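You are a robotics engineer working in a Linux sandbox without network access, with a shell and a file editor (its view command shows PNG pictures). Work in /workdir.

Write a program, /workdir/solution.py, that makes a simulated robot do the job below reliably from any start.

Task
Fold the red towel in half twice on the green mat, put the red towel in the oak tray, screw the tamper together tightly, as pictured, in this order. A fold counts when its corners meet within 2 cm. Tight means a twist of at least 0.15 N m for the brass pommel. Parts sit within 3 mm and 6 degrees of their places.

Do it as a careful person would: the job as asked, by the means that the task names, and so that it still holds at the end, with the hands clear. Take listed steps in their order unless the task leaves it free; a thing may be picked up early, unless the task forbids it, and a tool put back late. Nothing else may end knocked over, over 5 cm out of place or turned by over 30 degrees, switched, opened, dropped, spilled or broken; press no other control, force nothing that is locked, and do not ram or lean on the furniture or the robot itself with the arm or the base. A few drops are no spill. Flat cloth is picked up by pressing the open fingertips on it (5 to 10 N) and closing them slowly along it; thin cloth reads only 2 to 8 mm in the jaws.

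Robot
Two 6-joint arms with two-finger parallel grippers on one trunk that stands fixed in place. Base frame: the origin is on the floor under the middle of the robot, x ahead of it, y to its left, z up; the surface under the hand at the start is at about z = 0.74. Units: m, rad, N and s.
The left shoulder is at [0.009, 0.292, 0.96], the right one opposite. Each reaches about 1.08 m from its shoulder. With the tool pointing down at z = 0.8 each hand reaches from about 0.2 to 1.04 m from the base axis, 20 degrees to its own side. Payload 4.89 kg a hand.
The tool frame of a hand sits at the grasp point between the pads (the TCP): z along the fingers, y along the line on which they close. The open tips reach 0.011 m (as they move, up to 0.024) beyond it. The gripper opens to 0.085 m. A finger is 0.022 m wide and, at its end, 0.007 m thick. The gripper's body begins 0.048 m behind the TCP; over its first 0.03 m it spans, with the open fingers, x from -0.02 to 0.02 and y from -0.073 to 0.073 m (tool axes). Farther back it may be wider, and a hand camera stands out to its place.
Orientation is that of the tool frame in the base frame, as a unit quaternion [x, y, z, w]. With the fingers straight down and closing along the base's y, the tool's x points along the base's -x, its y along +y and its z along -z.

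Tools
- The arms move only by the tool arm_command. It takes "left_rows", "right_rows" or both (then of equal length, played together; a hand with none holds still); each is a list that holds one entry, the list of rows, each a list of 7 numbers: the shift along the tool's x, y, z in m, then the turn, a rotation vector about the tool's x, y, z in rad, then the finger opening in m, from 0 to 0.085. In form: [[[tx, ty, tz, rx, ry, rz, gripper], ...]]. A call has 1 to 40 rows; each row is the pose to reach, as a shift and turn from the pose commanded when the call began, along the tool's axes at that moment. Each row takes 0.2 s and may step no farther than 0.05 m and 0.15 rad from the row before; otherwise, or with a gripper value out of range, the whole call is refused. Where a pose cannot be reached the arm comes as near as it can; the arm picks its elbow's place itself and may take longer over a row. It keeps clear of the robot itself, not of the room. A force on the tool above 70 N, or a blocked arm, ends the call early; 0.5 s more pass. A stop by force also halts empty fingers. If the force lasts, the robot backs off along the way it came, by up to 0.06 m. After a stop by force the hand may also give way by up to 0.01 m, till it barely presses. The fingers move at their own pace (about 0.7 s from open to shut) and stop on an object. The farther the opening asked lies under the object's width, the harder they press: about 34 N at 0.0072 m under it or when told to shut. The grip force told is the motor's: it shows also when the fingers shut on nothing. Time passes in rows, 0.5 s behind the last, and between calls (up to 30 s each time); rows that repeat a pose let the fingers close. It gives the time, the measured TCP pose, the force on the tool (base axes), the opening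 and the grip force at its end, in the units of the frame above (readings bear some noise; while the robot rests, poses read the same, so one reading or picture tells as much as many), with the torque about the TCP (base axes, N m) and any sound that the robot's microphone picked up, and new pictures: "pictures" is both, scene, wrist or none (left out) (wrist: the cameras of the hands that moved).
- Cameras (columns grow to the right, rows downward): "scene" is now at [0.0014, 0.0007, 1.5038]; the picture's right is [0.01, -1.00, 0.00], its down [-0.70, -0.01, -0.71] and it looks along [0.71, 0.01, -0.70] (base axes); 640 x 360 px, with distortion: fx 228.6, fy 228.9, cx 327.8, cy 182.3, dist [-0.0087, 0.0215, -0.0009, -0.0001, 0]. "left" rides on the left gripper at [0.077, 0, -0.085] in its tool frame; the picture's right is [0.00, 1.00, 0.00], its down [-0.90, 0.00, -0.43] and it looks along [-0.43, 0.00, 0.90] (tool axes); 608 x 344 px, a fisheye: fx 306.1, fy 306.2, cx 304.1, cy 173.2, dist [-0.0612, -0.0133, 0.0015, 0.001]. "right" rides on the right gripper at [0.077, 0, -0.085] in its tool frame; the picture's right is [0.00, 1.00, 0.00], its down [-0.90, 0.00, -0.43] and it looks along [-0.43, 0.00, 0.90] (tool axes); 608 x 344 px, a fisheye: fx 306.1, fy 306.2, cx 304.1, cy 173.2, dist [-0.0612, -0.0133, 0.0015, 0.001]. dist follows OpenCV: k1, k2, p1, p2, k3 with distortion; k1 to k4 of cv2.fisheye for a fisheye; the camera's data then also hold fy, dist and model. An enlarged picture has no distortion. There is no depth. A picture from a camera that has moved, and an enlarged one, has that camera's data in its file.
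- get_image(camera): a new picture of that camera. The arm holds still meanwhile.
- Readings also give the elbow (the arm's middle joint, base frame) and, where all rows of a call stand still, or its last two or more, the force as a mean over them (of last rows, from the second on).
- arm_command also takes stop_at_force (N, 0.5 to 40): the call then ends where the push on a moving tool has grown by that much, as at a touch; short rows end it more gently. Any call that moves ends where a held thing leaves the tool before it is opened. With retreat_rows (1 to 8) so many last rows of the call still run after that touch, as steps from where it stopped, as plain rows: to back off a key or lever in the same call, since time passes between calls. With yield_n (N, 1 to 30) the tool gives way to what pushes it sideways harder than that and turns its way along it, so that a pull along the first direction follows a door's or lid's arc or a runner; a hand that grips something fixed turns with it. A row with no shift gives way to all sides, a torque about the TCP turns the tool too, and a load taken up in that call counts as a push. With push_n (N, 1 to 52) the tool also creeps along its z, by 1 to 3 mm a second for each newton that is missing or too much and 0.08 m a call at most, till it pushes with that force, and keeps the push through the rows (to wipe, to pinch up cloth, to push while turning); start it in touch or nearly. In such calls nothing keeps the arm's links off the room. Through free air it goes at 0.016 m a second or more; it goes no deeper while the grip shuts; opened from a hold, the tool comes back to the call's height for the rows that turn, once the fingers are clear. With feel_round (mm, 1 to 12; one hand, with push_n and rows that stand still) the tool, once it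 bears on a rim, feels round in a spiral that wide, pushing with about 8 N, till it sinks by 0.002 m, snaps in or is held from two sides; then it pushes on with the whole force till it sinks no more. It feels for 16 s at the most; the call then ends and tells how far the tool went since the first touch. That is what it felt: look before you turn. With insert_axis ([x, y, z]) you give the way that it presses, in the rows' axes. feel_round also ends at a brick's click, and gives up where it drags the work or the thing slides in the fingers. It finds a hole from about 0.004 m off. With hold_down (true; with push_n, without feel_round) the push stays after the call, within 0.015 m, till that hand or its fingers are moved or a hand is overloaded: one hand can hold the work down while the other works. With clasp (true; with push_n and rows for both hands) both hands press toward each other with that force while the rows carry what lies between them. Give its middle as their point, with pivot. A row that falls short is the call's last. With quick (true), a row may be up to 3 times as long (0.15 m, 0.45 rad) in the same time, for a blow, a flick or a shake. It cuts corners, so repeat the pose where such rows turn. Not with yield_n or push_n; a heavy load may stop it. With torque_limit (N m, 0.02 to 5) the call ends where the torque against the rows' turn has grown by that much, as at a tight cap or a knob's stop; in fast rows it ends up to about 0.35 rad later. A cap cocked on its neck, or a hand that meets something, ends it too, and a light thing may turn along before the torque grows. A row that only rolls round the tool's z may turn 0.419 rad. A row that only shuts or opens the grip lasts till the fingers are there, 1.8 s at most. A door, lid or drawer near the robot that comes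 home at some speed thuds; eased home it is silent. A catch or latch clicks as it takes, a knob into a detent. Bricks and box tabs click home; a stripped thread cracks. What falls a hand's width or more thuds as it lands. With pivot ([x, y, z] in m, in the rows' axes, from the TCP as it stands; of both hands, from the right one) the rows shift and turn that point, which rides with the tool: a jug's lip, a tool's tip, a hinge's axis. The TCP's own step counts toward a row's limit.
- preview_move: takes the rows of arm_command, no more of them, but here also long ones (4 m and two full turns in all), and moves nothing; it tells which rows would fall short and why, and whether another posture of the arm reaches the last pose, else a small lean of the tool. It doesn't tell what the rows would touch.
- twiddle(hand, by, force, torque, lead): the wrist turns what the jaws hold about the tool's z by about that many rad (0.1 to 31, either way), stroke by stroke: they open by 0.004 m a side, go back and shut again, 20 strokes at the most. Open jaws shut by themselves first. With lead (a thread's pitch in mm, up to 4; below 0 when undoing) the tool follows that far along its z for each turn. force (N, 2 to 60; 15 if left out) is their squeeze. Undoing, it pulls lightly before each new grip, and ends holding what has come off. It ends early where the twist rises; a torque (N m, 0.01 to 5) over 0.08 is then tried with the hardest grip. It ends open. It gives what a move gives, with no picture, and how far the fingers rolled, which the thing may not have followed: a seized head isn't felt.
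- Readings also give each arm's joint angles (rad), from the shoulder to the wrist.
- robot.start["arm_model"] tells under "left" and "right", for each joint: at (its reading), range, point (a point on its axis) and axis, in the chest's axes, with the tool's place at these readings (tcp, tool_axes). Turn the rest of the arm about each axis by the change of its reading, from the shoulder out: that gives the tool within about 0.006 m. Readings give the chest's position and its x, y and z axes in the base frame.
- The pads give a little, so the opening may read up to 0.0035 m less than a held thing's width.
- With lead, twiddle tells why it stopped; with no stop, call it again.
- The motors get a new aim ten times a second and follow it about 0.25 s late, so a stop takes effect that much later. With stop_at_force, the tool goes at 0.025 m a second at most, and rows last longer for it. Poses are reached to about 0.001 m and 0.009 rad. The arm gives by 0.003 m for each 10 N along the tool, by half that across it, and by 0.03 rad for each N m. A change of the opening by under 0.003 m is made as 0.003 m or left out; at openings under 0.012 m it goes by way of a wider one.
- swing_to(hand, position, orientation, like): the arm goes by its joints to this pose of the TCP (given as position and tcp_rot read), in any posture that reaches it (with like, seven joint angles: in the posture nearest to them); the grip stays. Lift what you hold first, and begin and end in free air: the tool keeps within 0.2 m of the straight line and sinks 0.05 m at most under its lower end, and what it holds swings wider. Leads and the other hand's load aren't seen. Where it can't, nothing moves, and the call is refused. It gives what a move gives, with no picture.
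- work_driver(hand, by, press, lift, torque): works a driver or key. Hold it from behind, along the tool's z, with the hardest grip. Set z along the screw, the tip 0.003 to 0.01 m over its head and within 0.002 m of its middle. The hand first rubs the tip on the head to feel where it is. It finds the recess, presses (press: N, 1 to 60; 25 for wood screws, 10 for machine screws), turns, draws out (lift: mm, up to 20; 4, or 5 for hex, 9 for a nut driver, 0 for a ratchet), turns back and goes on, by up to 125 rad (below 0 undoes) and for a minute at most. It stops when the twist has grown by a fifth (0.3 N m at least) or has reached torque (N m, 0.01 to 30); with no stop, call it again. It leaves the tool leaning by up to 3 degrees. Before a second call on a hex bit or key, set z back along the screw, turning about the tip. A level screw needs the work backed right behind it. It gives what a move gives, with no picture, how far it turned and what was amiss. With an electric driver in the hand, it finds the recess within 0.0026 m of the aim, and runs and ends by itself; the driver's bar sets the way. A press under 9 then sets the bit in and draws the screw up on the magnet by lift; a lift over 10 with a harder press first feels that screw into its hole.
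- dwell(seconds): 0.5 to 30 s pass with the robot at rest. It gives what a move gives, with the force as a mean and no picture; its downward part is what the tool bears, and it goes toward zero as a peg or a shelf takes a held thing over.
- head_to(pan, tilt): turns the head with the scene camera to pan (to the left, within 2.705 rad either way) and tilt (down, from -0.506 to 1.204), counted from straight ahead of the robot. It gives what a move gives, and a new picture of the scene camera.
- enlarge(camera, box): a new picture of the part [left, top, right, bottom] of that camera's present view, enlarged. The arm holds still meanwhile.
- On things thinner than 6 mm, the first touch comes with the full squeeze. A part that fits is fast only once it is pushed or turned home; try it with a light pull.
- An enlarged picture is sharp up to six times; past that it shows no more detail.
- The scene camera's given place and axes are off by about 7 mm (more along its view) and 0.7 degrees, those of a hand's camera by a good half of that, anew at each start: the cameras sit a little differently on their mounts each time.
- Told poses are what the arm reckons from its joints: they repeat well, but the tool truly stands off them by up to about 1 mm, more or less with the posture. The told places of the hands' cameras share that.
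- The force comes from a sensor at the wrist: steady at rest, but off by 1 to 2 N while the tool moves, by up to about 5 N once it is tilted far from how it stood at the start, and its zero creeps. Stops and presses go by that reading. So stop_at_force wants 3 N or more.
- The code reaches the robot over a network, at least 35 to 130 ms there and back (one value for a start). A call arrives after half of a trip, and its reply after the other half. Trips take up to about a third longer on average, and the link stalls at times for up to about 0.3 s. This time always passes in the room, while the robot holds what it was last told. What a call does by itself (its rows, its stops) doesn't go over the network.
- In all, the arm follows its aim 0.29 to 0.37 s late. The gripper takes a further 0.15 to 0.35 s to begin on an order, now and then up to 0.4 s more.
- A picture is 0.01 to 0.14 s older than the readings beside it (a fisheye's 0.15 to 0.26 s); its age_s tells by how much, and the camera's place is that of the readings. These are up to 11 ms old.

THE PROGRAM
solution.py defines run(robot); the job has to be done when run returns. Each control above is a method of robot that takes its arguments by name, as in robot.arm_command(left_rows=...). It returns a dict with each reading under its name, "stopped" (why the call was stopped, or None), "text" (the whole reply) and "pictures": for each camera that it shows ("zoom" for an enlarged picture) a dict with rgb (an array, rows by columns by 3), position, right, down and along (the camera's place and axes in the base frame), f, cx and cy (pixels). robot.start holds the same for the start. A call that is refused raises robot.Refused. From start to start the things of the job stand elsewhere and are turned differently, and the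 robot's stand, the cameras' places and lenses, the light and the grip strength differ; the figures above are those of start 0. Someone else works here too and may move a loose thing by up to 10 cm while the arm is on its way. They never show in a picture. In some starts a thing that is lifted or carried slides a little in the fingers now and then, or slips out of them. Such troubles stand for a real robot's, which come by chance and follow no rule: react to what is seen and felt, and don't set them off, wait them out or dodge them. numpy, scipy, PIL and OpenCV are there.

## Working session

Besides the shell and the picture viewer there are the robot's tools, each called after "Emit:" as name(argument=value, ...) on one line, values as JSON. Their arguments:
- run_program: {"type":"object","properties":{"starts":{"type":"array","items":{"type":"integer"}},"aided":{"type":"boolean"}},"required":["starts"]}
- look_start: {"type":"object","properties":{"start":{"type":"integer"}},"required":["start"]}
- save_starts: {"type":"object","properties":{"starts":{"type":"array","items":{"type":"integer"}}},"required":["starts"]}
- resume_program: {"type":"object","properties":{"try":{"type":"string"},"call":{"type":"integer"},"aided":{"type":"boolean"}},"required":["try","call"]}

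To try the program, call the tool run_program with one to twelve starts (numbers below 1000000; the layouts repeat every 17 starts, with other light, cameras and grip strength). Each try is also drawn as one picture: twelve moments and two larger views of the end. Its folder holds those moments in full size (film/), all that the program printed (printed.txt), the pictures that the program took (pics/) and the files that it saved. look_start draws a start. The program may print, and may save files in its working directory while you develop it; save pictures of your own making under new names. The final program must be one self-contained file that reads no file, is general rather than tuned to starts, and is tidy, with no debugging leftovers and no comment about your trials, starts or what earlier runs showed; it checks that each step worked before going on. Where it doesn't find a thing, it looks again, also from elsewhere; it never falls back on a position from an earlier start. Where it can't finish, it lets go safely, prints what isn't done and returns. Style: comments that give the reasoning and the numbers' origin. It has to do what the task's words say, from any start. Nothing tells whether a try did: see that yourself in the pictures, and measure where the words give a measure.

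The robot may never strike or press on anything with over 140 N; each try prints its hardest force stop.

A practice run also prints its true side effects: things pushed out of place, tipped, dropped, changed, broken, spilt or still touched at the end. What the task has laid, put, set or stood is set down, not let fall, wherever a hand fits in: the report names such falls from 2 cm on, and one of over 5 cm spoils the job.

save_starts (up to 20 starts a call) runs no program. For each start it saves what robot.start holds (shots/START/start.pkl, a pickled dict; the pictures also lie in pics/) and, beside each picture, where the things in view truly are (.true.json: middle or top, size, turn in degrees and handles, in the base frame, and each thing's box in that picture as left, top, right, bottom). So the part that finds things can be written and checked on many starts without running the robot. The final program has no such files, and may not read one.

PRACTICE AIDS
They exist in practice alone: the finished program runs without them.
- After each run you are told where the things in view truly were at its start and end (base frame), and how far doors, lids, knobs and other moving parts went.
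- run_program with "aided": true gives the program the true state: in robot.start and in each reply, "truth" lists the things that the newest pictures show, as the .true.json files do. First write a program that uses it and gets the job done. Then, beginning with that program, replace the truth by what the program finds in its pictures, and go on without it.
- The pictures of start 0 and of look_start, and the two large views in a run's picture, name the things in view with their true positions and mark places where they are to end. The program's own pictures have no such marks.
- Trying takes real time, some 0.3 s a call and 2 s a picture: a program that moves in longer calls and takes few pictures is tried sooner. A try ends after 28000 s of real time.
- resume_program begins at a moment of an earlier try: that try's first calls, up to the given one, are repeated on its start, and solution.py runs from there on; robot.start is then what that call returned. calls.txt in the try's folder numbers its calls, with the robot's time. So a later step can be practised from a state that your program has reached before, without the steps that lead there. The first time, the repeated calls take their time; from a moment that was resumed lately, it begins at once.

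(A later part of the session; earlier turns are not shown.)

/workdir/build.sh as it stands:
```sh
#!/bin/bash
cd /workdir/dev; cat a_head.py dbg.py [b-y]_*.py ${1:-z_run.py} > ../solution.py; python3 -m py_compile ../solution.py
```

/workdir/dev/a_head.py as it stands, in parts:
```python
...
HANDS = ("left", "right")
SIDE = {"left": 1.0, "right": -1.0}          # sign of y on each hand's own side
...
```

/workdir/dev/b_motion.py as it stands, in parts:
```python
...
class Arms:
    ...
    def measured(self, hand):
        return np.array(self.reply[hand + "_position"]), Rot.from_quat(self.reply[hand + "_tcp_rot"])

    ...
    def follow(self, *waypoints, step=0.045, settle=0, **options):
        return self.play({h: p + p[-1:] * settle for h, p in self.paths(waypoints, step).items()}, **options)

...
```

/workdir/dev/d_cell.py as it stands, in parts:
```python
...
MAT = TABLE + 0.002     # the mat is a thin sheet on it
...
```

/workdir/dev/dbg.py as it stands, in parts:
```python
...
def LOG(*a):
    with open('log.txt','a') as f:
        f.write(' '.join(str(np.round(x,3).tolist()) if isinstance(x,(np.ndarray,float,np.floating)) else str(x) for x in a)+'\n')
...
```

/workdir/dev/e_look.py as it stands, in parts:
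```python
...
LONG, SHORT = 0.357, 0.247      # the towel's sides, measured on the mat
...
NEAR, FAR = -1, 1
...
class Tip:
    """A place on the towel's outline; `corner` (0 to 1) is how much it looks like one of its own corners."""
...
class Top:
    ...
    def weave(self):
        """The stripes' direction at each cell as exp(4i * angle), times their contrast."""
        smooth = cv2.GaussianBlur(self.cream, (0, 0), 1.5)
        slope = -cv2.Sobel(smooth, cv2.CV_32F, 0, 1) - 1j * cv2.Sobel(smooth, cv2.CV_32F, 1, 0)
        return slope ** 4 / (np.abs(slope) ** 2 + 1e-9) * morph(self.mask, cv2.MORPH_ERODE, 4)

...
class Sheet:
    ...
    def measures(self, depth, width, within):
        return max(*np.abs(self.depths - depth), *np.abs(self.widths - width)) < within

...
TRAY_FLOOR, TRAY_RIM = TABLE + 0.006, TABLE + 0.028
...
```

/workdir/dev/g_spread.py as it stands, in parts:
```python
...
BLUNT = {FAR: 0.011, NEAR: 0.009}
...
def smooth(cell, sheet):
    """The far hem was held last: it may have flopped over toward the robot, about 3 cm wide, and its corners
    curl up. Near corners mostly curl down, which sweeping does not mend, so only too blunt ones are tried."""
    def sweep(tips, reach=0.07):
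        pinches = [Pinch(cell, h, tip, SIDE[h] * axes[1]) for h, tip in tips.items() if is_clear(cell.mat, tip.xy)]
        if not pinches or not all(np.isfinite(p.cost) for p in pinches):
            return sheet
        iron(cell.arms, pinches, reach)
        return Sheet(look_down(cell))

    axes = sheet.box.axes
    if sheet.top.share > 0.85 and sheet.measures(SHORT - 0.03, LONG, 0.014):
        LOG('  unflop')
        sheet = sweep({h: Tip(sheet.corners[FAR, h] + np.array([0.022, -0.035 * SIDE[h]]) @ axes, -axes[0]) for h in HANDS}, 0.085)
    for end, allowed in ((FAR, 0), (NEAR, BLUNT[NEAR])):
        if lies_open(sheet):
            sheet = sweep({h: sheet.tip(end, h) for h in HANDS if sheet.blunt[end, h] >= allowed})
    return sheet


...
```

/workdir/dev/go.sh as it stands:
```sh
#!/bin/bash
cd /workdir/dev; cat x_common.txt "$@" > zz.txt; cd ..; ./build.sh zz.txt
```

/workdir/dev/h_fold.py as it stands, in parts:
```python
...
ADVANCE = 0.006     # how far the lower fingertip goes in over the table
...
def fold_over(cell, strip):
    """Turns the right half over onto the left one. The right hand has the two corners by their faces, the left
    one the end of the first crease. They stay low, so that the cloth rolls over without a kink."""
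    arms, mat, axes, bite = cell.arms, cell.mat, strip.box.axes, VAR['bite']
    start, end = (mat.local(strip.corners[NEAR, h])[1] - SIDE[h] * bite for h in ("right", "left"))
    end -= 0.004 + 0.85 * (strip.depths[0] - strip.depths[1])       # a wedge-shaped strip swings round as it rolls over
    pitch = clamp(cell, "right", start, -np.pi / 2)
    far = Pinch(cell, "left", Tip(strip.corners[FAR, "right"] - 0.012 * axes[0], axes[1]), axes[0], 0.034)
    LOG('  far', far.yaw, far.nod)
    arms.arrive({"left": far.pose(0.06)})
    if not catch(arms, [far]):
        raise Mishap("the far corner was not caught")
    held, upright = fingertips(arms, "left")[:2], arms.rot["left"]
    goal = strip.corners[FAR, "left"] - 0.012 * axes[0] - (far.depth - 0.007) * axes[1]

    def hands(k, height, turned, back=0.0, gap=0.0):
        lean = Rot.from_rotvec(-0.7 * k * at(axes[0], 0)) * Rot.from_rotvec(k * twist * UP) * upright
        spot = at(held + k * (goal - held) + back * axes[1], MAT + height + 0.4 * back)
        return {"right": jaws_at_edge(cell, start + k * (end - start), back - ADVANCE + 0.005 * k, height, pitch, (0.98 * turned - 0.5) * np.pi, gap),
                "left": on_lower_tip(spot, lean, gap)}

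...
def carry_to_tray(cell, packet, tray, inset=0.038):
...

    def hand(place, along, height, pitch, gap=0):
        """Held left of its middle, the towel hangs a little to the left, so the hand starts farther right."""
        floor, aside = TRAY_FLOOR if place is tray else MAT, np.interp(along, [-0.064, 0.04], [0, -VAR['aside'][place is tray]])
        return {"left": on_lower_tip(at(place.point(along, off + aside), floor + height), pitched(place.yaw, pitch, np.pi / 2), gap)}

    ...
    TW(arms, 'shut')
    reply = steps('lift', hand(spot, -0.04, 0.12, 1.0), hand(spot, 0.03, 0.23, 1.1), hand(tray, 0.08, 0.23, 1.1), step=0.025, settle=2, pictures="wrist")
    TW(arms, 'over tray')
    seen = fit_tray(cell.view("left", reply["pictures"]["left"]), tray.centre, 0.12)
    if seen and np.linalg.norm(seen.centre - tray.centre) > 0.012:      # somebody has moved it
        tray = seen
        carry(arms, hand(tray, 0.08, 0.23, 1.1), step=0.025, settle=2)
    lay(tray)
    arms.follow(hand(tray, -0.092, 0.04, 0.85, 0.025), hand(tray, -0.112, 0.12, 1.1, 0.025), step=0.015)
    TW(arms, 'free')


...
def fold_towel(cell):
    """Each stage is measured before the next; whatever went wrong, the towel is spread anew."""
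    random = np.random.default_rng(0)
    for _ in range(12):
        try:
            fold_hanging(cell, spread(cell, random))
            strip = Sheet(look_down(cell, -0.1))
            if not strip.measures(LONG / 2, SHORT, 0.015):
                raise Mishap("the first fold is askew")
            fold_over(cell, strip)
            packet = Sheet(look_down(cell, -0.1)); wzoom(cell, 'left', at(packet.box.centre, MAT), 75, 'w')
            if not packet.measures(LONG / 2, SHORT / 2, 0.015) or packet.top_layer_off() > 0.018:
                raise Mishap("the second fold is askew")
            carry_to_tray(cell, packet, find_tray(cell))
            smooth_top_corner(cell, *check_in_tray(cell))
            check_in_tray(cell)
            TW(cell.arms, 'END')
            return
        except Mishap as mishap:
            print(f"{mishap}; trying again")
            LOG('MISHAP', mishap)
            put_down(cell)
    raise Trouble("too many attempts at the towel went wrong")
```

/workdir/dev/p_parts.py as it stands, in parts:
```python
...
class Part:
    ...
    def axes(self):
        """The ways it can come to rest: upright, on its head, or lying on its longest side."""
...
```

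```bash
cd /workdir/dev; cat a_head.py b_motion.py c_cam.py d_cell.py
```

```text
import contextlib
import copy
import functools
import itertools

import cv2
import numpy as np
from scipy import ndimage, optimize, stats
from scipy.spatial.transform import Rotation as Rot

HANDS = ("left", "right")
SIDE = {"left": 1.0, "right": -1.0}          # sign of y on each hand's own side
OTHER = {"left": "right", "right": "left"}
UP = np.array([0.0, 0.0, 1.0])


class Trouble(Exception):
    """A step cannot be finished; the text says why."""


class Mishap(Trouble):
    """An attempt went wrong in a way that a fresh attempt can mend."""


def unit(v):
    v = np.asarray(v, float)
    return v / (np.linalg.norm(v) + 1e-12)


def wrap(angle, period=2 * np.pi):
    return (angle + period / 2) % period - period / 2


def heading(v):
    return float(np.arctan2(v[1], v[0]))


def bearing(angle):
    return np.array([np.cos(angle), np.sin(angle)])


def at(xy, z):
    return np.array([xy[0], xy[1], z], float)


def down(yaw=0.0, nod=0.0):
    """Fingers down. At yaw 0 they close along the base's y and the camera is on the robot's
    side. nod swings the fingers away from the camera about their closing line, so both
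    fingertips stay equally high."""
    return Rot.from_rotvec([0, 0, yaw]) * Rot.from_quat([0, 1, 0, 0]) * Rot.from_rotvec([0, -nod, 0])


# ---------------------------------------------------------------------------- motion

class ArmModel:
    """Kinematics from robot.start["arm_model"], to pick poses that the arm can reach."""

    def __init__(self, model, chest):
        self.used = [i for i, a in enumerate(model["axis"]) if np.linalg.norm(a) > 0.5]
        self.home = np.array(model["at"])[self.used]
        self.limits = np.array(model["range"])[self.used]
        self.points = np.array(model["point"])[self.used] + chest
        self.axes = np.array([unit(model["axis"][i]) for i in self.used])
        self.tcp = np.array(model["tcp"]) + chest
        self.tool = Rot.from_matrix(np.array(model["tool_axes"]).T).as_matrix()

    def forward(self, q):
        turn, shift, points, axes = np.eye(3), np.zeros(3), [], []
        for own, point, axis in zip(Rot.from_rotvec(self.axes * (q - self.home)[:, None]).as_matrix(),
                                    self.points, self.axes):
            points.append(turn @ point + shift)
            axes.append(turn @ axis)
            shift = shift + turn @ (point - own @ point)
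            turn = turn @ own
        return turn @ self.tcp + shift, turn @ self.tool, np.array(points), np.array(axes)

    def reaches(self, position, rot, bend=0.3):
        """True if the pose is reached in the start's posture with the elbow bent by `bend`."""
        q, goal = self.home.copy(), rot.as_matrix()
        for _ in range(30):
            tcp, tool, points, axes = self.forward(q)
            error = np.r_[position - tcp, 0.3 * Rot.from_matrix(goal @ tool.T).as_rotvec()]
            if np.linalg.norm(error) < 5e-4:
                return q[2] > bend and abs(q[4]) > 0.35 and abs(q[5]) < self.limits[5, 1] - 0.1
            jac = np.vstack([np.cross(axes, tcp - points).T, 0.3 * axes.T])
            step = np.linalg.solve(jac.T @ jac + 1e-4 * np.eye(6), jac.T @ error)
            q = np.clip(q + step * min(1.0, 0.5 / np.abs(step).max()), *self.limits.T)
        return False


class Arms:
    """Moves both hands to poses in the base frame and keeps track of what was commanded."""

    def __init__(self, robot):
        self.robot, self.reply = robot, robot.start
        chest = np.array(self.reply["chest position"])
        self.model = {h: ArmModel(self.reply["arm_model"][h], chest) for h in HANDS}
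        self.pos = {h: self.measured(h)[0] for h in HANDS}
        self.rot = {h: self.measured(h)[1] for h in HANDS}
        self.gap = {h: min(0.085, self.width(h)) for h in HANDS}

    def measured(self, hand):
        return np.array(self.reply[hand + "_position"]), Rot.from_quat(self.reply[hand + "_tcp_rot"])

    def width(self, hand):
        return self.reply[hand + "_width"]

    def force(self, hand):
        return np.array(self.reply.get(hand + "_mean force", self.reply[hand + "_wrist_force"]))

    def take_reply(self, reply):
        """After a stop or a press the commanded pose is no longer the last row: where the
        reading differs by more than the arm's accuracy (1 mm, 0.009 rad), go by the reading."""
        self.reply = reply
        for hand in HANDS:
            pos, rot = self.measured(hand)
            if np.linalg.norm(pos - self.pos[hand]) > 0.0015:
                self.pos[hand] = pos
            if (rot.inv() * self.rot[hand]).magnitude() > 0.012:
                self.rot[hand] = rot
        return reply

    def rows(self, paths):
        return {h + "_rows": [[np.r_[self.rot[h].inv().apply(p - self.pos[h]), (self.rot[h].inv() * r).as_rotvec(), g].tolist()
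                               for p, r, g in path]] for h, path in paths.items()}

    def play(self, paths, **options):
        """paths: for each hand equally many (position, rotation, opening), one a row."""
        for first in range(0, len(next(iter(paths.values()))), 40):
            part = {h: path[first:first + 40] for h, path in paths.items()}
            reply = self.robot.arm_command(**self.rows(part), **options)
            for hand, path in part.items():
                self.pos[hand], self.rot[hand], self.gap[hand] = path[-1]
            if self.take_reply(reply)["stopped"]:
                if 'as was asked' not in reply['stopped'] and 'left the tool' not in reply['stopped']: LOG('HARDSTOP', reply['clock'], reply['stopped'][:150])
                break
        return self.reply

    def paths(self, waypoints, step=0.045):
        """Straight lines through waypoints, each {hand: (position, rotation, opening)}; None
        keeps a value. The hands arrive together. Rows may step 0.05 m and 0.15 rad at most."""
        hands = {h for w in waypoints for h in w}
        now = {h: (self.pos[h], self.rot[h], self.gap[h]) for h in hands}
        paths = {h: [] for h in hands}
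        for waypoint in waypoints:
            goal = {h: tuple(old if new is None else new for new, old in
                             zip(waypoint.get(h, (None,) * 3), now[h])) for h in hands}
            shift = {h: np.asarray(goal[h][0], float) - now[h][0] for h in hands}
            turn = {h: (now[h][1].inv() * goal[h][1]).as_rotvec() for h in hands}
            count = max(1, *(int(np.ceil(max(np.linalg.norm(shift[h]) / step, np.linalg.norm(turn[h]) / 0.145)))
                             for h in hands))
            for h in hands:
                paths[h] += [(now[h][0] + shift[h] * k, now[h][1] * Rot.from_rotvec(turn[h] * k), goal[h][2])
                             for k in np.arange(1, count + 1) / count]
                now[h] = paths[h][-1]
        return paths

    def follow(self, *waypoints, step=0.045, settle=0, **options):
        return self.play({h: p + p[-1:] * settle for h, p in self.paths(waypoints, step).items()}, **options)

    def free(self, *waypoints):
        """Asks the robot whether it can go this way without meeting itself or falling short."""
        paths = {h: p[::-1][::1 + len(p) // 41][::-1] for h, p in self.paths(waypoints).items()}
        text = self.robot.preview_move(**self.rows(paths))["text"]
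        if "fall short" in text: LOG('   preview:', text[:150])
        return "fall short" not in text

    def way(self, goal, *then):
        """How the hands get to their poses: together, or one after the other if they would meet."""
        singly = [{h: pose} for h, pose in goal.items()]
        return next((way for way in ([goal], singly, singly[::-1]) if self.free(*way, *then)), None)

    def draw_back(self):
        """Each hand goes up and to its own side, as soon as the other leaves it room."""
        for hand in HANDS * 2:
            raised = at(self.pos[hand], max(self.pos[hand][2], 0.92))
            aside = {hand: self.pose(hand, [0.65, SIDE[hand] * 0.33, 1.0], -SIDE[hand] * 0.8)}
            for via in (raised, raised + [0, SIDE[hand] * 0.1, 0], raised + [-0.1, 0, 0.05]):
                if self.free({hand: (via, None, None)}, aside):
                    self.follow({hand: (via, None, None)}, aside)
                    break

    def arrive(self, goal, **options):
        way = self.way(goal)
        if not way:
            self.draw_back()
            way = self.way(goal)
        if not way:
            raise Mishap("the hands could not get there")
        return self.follow(*way, **options)

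    def go(self, hand, position=None, rot=None, gap=None, **options):
        return self.follow({hand: (position, rot, gap)}, **options)

    def leaning(self, hand, position, yaw=0.0, least=0.0):
        """The most upright rotation that reaches there: leaning the fingers away from the
        shoulder brings the wrist nearer to it."""
        away = unit(np.asarray(position)[:2] - self.model[hand].points[0][:2])
        for lean in np.arange(least, 1.5, 0.08):
            rot = Rot.from_rotvec(lean * np.array([away[1], -away[0], 0])) * down(yaw)
            if self.model[hand].reaches(position, rot, 0.4):
                break
        return rot

    def pose(self, hand, position, yaw=0.0, gap=None):
        position = np.asarray(position, float)
        return position, self.leaning(hand, position, yaw), gap


# ---------------------------------------------------------------------------- cameras

class View:
    """A picture with its camera: maps between base-frame points and pixels."""

    def __init__(self, picture):
        self.rgb = picture["rgb"]
        self.origin = np.array(picture["position"], float)
        self.axes = np.array([picture["right"], picture["down"], picture["along"]], float)
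        self.focal = np.array([picture["f"], picture.get("fy", picture["f"])])
        self.centre = np.array([picture["cx"], picture["cy"]])
        self.dist = np.array(picture.get("dist", np.zeros(5)), float)
        self.fisheye = picture.get("model") == "fisheye"

    def remounted(self, tool, error):
        """The same picture from a camera shifted and turned by `error`, given in the tool's axes."""
        view = copy.copy(self)
        view.origin = self.origin + tool.apply(error[:3])
        view.axes = Rot.from_rotvec(tool.apply(error[3:])).apply(self.axes)
        return view

    def pixels(self, points):
        x, y, z = np.moveaxis((np.asarray(points, float) - self.origin) @ self.axes.T, -1, 0)
        k = self.dist
        if self.fisheye:
            r = np.hypot(x, y) + 1e-12
            t = np.arctan2(r, z)
            s = t * (1 + k[0] * t ** 2 + k[1] * t ** 4 + k[2] * t ** 6 + k[3] * t ** 8) / r
            u, v = x * s, y * s
        else:
            x, y = x / np.maximum(z, 1e-3), y / np.maximum(z, 1e-3)
            r2 = x * x + y * y
            s = 1 + k[0] * r2 + k[1] * r2 ** 2 + k[4] * r2 ** 3
            u = x * s + 2 * k[2] * x * y + k[3] * (r2 + 2 * x * x)
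            v = y * s + k[2] * (r2 + 2 * y * y) + 2 * k[3] * x * y
        return np.stack([u, v], -1) * self.focal + self.centre

    def rays(self, pixels):
        flat = ((np.asarray(pixels, float).reshape(-1, 1, 2) - self.centre) / self.focal)
        undo = cv2.fisheye.undistortPoints if self.fisheye else cv2.undistortPoints
        flat = undo(flat, np.eye(3), self.dist).reshape(-1, 2)
        rays = np.c_[flat, np.ones(len(flat))] @ self.axes
        return (rays / np.linalg.norm(rays, axis=1)[:, None]).reshape(np.shape(pixels)[:-1] + (3,))

    def on_level(self, pixels, z):
        rays = self.rays(pixels)
        return self.origin + rays * ((z - self.origin[2]) / rays[..., 2:])

    def sample(self, points, image=None):
        uv = self.pixels(points).astype(np.float32)
        return cv2.remap(self.rgb if image is None else image, uv[..., 0], uv[..., 1], cv2.INTER_LINEAR)


class Plan:
    """A grid on a level plane, as seen from above: rows run toward the robot, columns to its right."""

    def __init__(self, centre, half, z, res=0.001):
        self.corner, self.res, self.z = np.asarray(centre[:2]) + half, res, z
        rows, cols = np.meshgrid(*(np.arange(int(2 * h / res) + 1) for h in half), indexing="ij")
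        self.xy = self.corner - np.stack([rows, cols], -1) * res
        self.points = np.concatenate([self.xy, np.full(rows.shape + (1,), z)], -1)

    def to_xy(self, col_row):
        return self.corner - np.asarray(col_row, float)[..., ::-1] * self.res

    def to_cell(self, xy):
        return ((self.corner - np.asarray(xy)[..., :2]) / self.res)[..., ::-1]




# ---------------------------------------------------------------------------- the work place

TABLE = 0.74            # height of the table, from the task
MAT = TABLE + 0.002     # the mat is a thin sheet on it


def chroma(rgb, blur=0.7):
    """ln(R/G) and ln(B/G): they depend little on shade, and a colour cast only shifts them."""
    logs = np.log(cv2.GaussianBlur(rgb.astype(np.float32), (0, 0), blur) + 3)
    return logs[..., 0] - logs[..., 1], logs[..., 2] - logs[..., 1]


def is_green(rgb):
    """The mat's green exceeds its red and blue by 14 % or more; white things stay under 5 %."""
    return np.maximum(*chroma(rgb, 1.0)) < -0.07


def disk(radius):
    return cv2.getStructuringElement(cv2.MORPH_ELLIPSE, (2 * radius + 1,) * 2)


def morph(mask, operation, radius):
    return cv2.morphologyEx(mask.astype(np.uint8), operation, disk(radius)) > 0


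def largest(mask):
    labels, count = ndimage.label(mask)
    return labels == 1 + np.bincount(labels.ravel())[1:].argmax() if count else mask


class Rectangle:
    """A level rectangle; `half` holds its half sides along `yaw` (within 45 degrees of x) and across."""

    def __init__(self, centre, half, yaw):
        self.centre, self.half, self.yaw = np.array(centre, float), np.array(half, float), yaw
        self.axes = np.array([bearing(yaw), bearing(yaw + np.pi / 2)])

    @classmethod
    def around(cls, points):
        centre, size, degrees = cv2.minAreaRect(np.asarray(points, np.float32) * 1000)
        yaw = wrap(np.radians(degrees), np.pi / 2)
        swapped = round((np.radians(degrees) - yaw) / (np.pi / 2)) % 2
        return cls(np.array(centre) / 1000, np.array(size[::-1] if swapped else size) / 2000, yaw)

    def point(self, along, across):
        return self.centre + np.stack(np.broadcast_arrays(along, across), -1) @ self.axes

    def local(self, xy):
        return (np.asarray(xy)[..., :2] - self.centre) @ self.axes.T

    def depth(self, xy):
        """How far inside the rim these points are."""
        return (self.half - np.abs(self.local(xy))).min(-1)


class Cell:
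    """The robot at its table: knows the mat, and where the hand cameras truly sit."""

    def __init__(self, robot):
        self.robot, self.arms = robot, Arms(robot)
        self.mount = {h: np.zeros(6) for h in HANDS}
        self.mat = self.front = None

    def view(self, hand, picture=None):
        picture = picture or self.robot.get_image(camera=hand)["pictures"][hand]
        return View(picture).remounted(self.arms.measured(hand)[1], self.mount[hand])

    def head_view(self, box=None):
        """The head's picture, or an enlarged part of it, turned so that it agrees with the hands about the mat."""
        reply = self.robot.enlarge(camera="scene", box=box) if box else self.robot.get_image(camera="scene")
        return View(reply["pictures"]["zoom" if box else "scene"]).remounted(Rot.identity(), self.mount["head"])

    def spot_mat(self):
        """Roughly, with the head; if need be with the hands drawn aside and the head turned."""
        head = View(self.robot.start["pictures"]["scene"])
        for pan in (0.0, 0.4, -0.4):
            if mat := green_patch([head]):
                return mat, head
            self.arms.follow({h: self.arms.pose(h, [0.5, SIDE[h] * 0.45, TABLE + 0.3]) for h in HANDS})
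            head = View(self.robot.head_to(pan=pan, tilt=0.78)["pictures"]["scene"])
        raise Trouble("the green mat is not to be seen")

    def survey(self):
        """The hand cameras are some 4 mm and 0.4 degrees off their told mounts. The mat's rim
        must come out the same from every pose, which gives both the mounts and the mat."""
        arms, (rough, head), shots = self.arms, self.spot_mat(), []
        mat = rough
        for along, across, height, yaw in ((0.03, 0.17, 0.25, 3.0), (-0.04, 0.15, 0.22, 1.5), (-0.05, 0.17, 0.30, 0)) * 2:
            reply = arms.follow({h: arms.pose(h, at(mat.point(along, SIDE[h] * across), MAT + height),
                                              -SIDE[h] * yaw, 0.085) for h in HANDS}, settle=2, pictures="wrist")
            shots += [(h, View(reply["pictures"][h]), arms.measured(h)[1]) for h in HANDS]
            if yaw == 0:
                mat = green_patch([view for _, view, _ in shots]) or mat
                if fit := fit_mat_and_mounts(mat, shots):
                    break
        else:
            raise Trouble("the hand cameras do not show the mat's rim")
        self.mat, self.mount = fit
        seen, true = (unit(at(m.centre, MAT) - head.origin) for m in (rough, self.mat))
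        self.mount["head"] = np.r_[0, 0, 0, np.cross(seen, true)]
        self.front = table_front(self.mat, [view.remounted(tool, self.mount[h]) for h, view, tool in shots[-2:]])
        LOG('mat', self.mat.centre, self.mat.half * 2, self.mat.yaw, 'front', self.front, 'true', TRUE(self.robot.start, 'green mat'))
        LOG('mount', *[self.mount[h] * 1000 for h in (*HANDS, 'head')]); LOG('rough', rough.centre, rough.half * 2, mat.centre, mat.half * 2)


def green_patch(views):
    """The rectangle around the mat's green, or None if less than half a towel's area of it shows."""
    plan = Plan([0.8, 0.0], np.array([0.5, 0.8]), MAT, 0.004)
    green = largest(np.any([morph(is_green(view.sample(plan.points)), cv2.MORPH_OPEN, 2) for view in views], 0))
    return Rectangle.around(plan.xy[green]) if green.sum() * plan.res ** 2 > 0.04 else None


def rim_pixels(view, mat, reach):
    """Pixels on the mat's rim, sought within `reach` of where `mat` has it, with the rim's side."""
    steps, found = np.arange(-reach, reach, 0.0005), []
    for axis in (0, 1):
        for sign in (-1, 1):
            normal = sign * mat.axes[axis]
            starts = mat.centre + normal * mat.half[axis] + np.outer(
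                np.linspace(-0.93, 0.93, 40) * mat.half[1 - axis], mat.axes[1 - axis])
            points = np.concatenate([starts[:, None] + steps[:, None] * normal,
                                     np.full((40, len(steps), 1), MAT)], -1)
            for line, rgb in zip(points, view.sample(points)):
                green = is_green(rgb[None])[0]
                rise = ndimage.gaussian_filter1d(rgb[:, 0].astype(float), 2, order=1)
                k = 12 + rise[12:-12].argmax()
                # Green inside and a far brighter, neutral table outside: not the towel or a finger.
                if green[k - 12:k - 8].all() and rgb[k + 10].min() > 1.25 * rgb[k - 10].max():
                    weight = np.maximum(rise[k - 6:k + 7] - 0.3 * rise[k], 0) + 1e-9
                    found.append(np.r_[view.pixels(np.average(line[k - 6:k + 7], 0, weight)), axis, sign])
    return np.array(found).reshape(-1, 4)


def fit_mat_and_mounts(mat, shots):
    """None unless all four sides of the rim were seen."""
    spread = np.tile([0.004] * 3 + [0.007] * 3, 2)
    x = np.r_[np.zeros(12), mat.centre, mat.half, mat.yaw]

    def unpack(x):
        return Rectangle(x[12:14], x[14:16], x[16]), dict(zip(HANDS, x[:12].reshape(2, 6)))

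    def misfit(x, rims):
        mat, mount = unpack(x)
        errors = [x[:12] / spread]
        for (hand, view, tool), rim in zip(shots, rims):
            if len(rim):
                local = mat.local(view.remounted(tool, mount[hand]).on_level(rim[:, :2], MAT))
                axis = rim[:, 2].astype(int)
                errors.append((local[np.arange(len(rim)), axis] * rim[:, 3] - mat.half[axis]) / 0.001)
        return np.concatenate(errors)

    for reach in (0.035, 0.012):
        mat, mount = unpack(x)
        rims = [rim_pixels(view.remounted(tool, mount[hand]), mat, reach) for hand, view, tool in shots]
        sides = np.unique(np.concatenate(rims)[:, 2:], axis=0, return_counts=True)[1]
        if len(sides) < 4 or sides.min() < 15:
            return None
        x = optimize.least_squares(misfit, x, args=(rims,), loss="soft_l1", x_scale=0.001).x
    LOG('rim', [len(r) for r in rims], np.percentile(np.abs(misfit(x, rims)[12:]), [50, 90, 99]))
    return unpack(x)


def table_front(mat, views):
    """The table's front edge, in the mat's `along`: where the white before the mat ends."""
    along = -mat.half[0] - np.arange(0.008, 0.15, 0.001)
    xy = mat.point(along[:, None], np.linspace(-1.2, 1.2, 25) * mat.half[1])
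    points = np.concatenate([xy, np.full(xy.shape[:2] + (1,), TABLE)], -1)
    white = np.max([view.sample(points).min(-1) for view in views], 0)
    return along[np.percentile(np.argmax(white < 0.6 * np.median(white[0]), 0), 75).astype(int)]
```

```bash
cd /workdir/dev; cp h_fold.py old/h_fold_080.py; cp g_spread.py old/g_spread_080.py
python3 - <<'E'
import re
p='h_fold.py'; s=open(p).read()
s=s.replace("""    end -= 0.004 + 0.85 * (strip.depths[0] - strip.depths[1])       # a wedge-shaped strip swings round as it rolls over
""","""    # A strip that is wedge-shaped, or whose stripes slant, swings round as it rolls over; the gains are measured.
    slant = np.angle(strip.top.weave.sum() * np.exp(-4j * strip.box.yaw)) / 4
    end -= 0.003 + 0.9 * (strip.depths[0] - strip.depths[1]) - 0.3 * slant
    short = 0.005 - 0.25 * slant
    LOG('  slant', slant, 'dd', strip.depths[0] - strip.depths[1], 'endoff', 0.003 + 0.9 * (strip.depths[0] - strip.depths[1]) - 0.3 * slant, 'short', short)
""")
s=s.replace("back - ADVANCE + 0.005 * k, height","back - ADVANCE + short * k, height")
s=s.replace("""            if not strip.measures(LONG / 2, SHORT, 0.015):""","""            if not strip.measures(LONG / 2, SHORT, 0.015) or np.ptp(strip.depths) > 0.008:""")
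s=s.replace("""    def hand(place, along, height, pitch, gap=0):
        \"\"\"Held left of its middle, the towel hangs a little to the left, so the hand starts farther right.\"\"\"
        floor, aside = TRAY_FLOOR if place is tray else MAT, np.interp(along, [-0.064, 0.04], [0, -VAR['aside'][place is tray]])
""","""    def hand(place, along, height, pitch, gap=0, aside=0.0):
        \"\"\"Held left of its middle, the towel hangs a little to the left, so the hand starts farther right.\"\"\"
        floor, aside = TRAY_FLOOR if place is tray else MAT, aside - np.interp(along, [-0.064, 0.04], [0, 0.012])
""")
s=s.replace("""    arms.follow(hand(tray, -0.092, 0.04, 0.85, 0.025), hand(tray, -0.112, 0.12, 1.1, 0.025), step=0.015)
""","""    arms.follow(*[hand(tray, along, height, pitch, 0.025, aside) for along, height, pitch, aside in (     # out by the corner, to comb it
        (-0.07, 0.014, 0.85, 0.02), (-0.092, 0.035, 0.85, 0.028), (-0.112, 0.12, 1.1, 0.028))], step=0.012)
""")
open(p,'w').write(s)
p='g_spread.py'; s=open(p).read()
s=s.replace("""    for end, allowed in ((FAR, 0), (NEAR, BLUNT[NEAR])):""","""    elif sheet.top.share > 0.85 and sheet.measures(SHORT - 0.005, LONG - 0.035, 0.02):      # a short hem has flopped over
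        LOG('  unflop side')
        for end in (FAR, NEAR):
            sheet = sweep({h: Tip(sheet.corners[end, h] + np.array([-0.04 * end, 0.022 * SIDE[h]]) @ axes, -SIDE[h] * axes[1]) for h in HANDS}, 0.085)
    for end, allowed in ((FAR, 0), (NEAR, BLUNT[NEAR])):""")
open(p,'w').write(s)
E
cat reg2.py reg3.py; grep -h "sheet" ../runs/080_174*/log.txt | cut -c1-90 | head -50
```

```text
import pickle,numpy as np,itertools
R=pickle.load(open('/tmp/R.pkl','rb')); A={k:np.array([r[k] for r in R]) for k in R[0]}
g=A['g']; cmd=np.select([g<68,g<74,g<80,g==80],[5,1,-1,-4-0.85*A['dd']]); back=np.select([g<68,g<74,g<80,g==80],[-4,3,2,5])
for t in ('py','ey'): A[t]=A[t]-cmd
for t in ('px','ex'): A[t]=A[t]+back
A['ty']=A['tly']+A['tRy']; A['tx']=A['tlx']-A['trx']; A['ab']=A['al']+A['ar']
G=np.stack([g<67,g>=67],1).astype(float)
pre='db bl0 br0 dd dw w d yaw tlx tly trx tRy al ar bl br ty tx ab'.split()
for f in pre+['py','ey','px','ex']: print(f.ljust(4),*['%5.1f±%.1f'%(np.nanmean(A[f][A['weak']==k]),np.nanstd(A[f][A['weak']==k])) for k in (1,0)],end=' | ')
print()
def loo(fs,t):
    ok=np.isfinite(A[t]); X=np.column_stack([A[f] for f in fs]+[G])[ok]; y=A[t][ok]; H=X@np.linalg.pinv(X)
    return np.sqrt(np.mean(((y-H@y)/(1-np.diag(H)+1e-9))**2)),np.linalg.lstsq(X,y,rcond=None)[0].round(2)
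for t in ('weak','px','py','ex','ey'):
    print(t,np.isfinite(A[t]).sum(),'base',*loo([],t),'type',*loo(['weak'],t))
    for n in (1,2,3):
        b=min(itertools.combinations(pre,n),key=lambda fs:loo(fs,t)[0]); r=loo(b,t); print('   ',b,round(r[0],2),r[1])
print()
for t in ('py','ey'):
  for fs in (['dd'],['dd','db'],['dd','tly'],['dd','db','tly'],['dd','weak'],['db','tly'],['dd','db','ty']): print(t,fs,*loo(fs,t))
for r,py,ey,px,ex in zip(R,A['py'],A['ey'],A['px'],A['ex']):
    if r['g']>=67: print(r['name'],int(r['weak']),*['%s %3.0f'%(k,r[k]) for k in ('dd','db','tly','tRy','w')],' py %3.0f ey %3.0f px %3.0f ex %3.0f'%(py,ey,px,ex),'md %2.0f %2.0f'%(r['md'],r['mde']))
exec(open('dev/reg2.py').read().split("for f in pre")[0])
A={k:v[g>=67] for k,v in A.items()}
A['y']=np.nanmean([A['py'],A['ey']],0); A['x']=np.where(np.isfinite(A['ex']),(A['px']+3.5+A['ex'])/2,A['px']+3.5)
def loo(fs,t):
    X=np.column_stack([A[f] for f in fs]+[np.ones(len(A[t]))]); y=A[t]; H=X@np.linalg.pinv(X)
    return np.sqrt(np.mean(((y-H@y)/(1-np.diag(H)+1e-9))**2)).round(2),np.linalg.lstsq(X,y,rcond=None)[0].round(2)
for t in 'yx':
    print(t,len(A[t]),*loo([],t),'type',*loo(['weak'],t),*loo(['weak','dd'],t))
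    for n in (1,2,3):
        for b in sorted(itertools.combinations(pre,n),key=lambda fs:loo(fs,t)[0])[:3]: print('   ',b,*loo(b,t))
print(*loo(['dd','db'],'y'),*loo(['dd','db','ty'],'y'),*loo(['db','ty'],'y'))
print(np.corrcoef(A['x'],A['y'])[0,1])
for t in 'yx':
  for fs in (['sl'],['sl','dd'],['ab','dd'],['slm','dd'],['sl','dd','db']): print(t,fs,*loo(fs,t))
print(A['sl'].mean(),A['sl'].std(),np.corrcoef(A['sl'],A['ab'])[0,1])grep: ../runs/080_174*/log.txt: No such file or directory
```

```bash
cd /workdir/dev; ./go.sh exp17.txt; ls ../runs | tail -3
```

```text
080_start182
080_start183
080_start184
```

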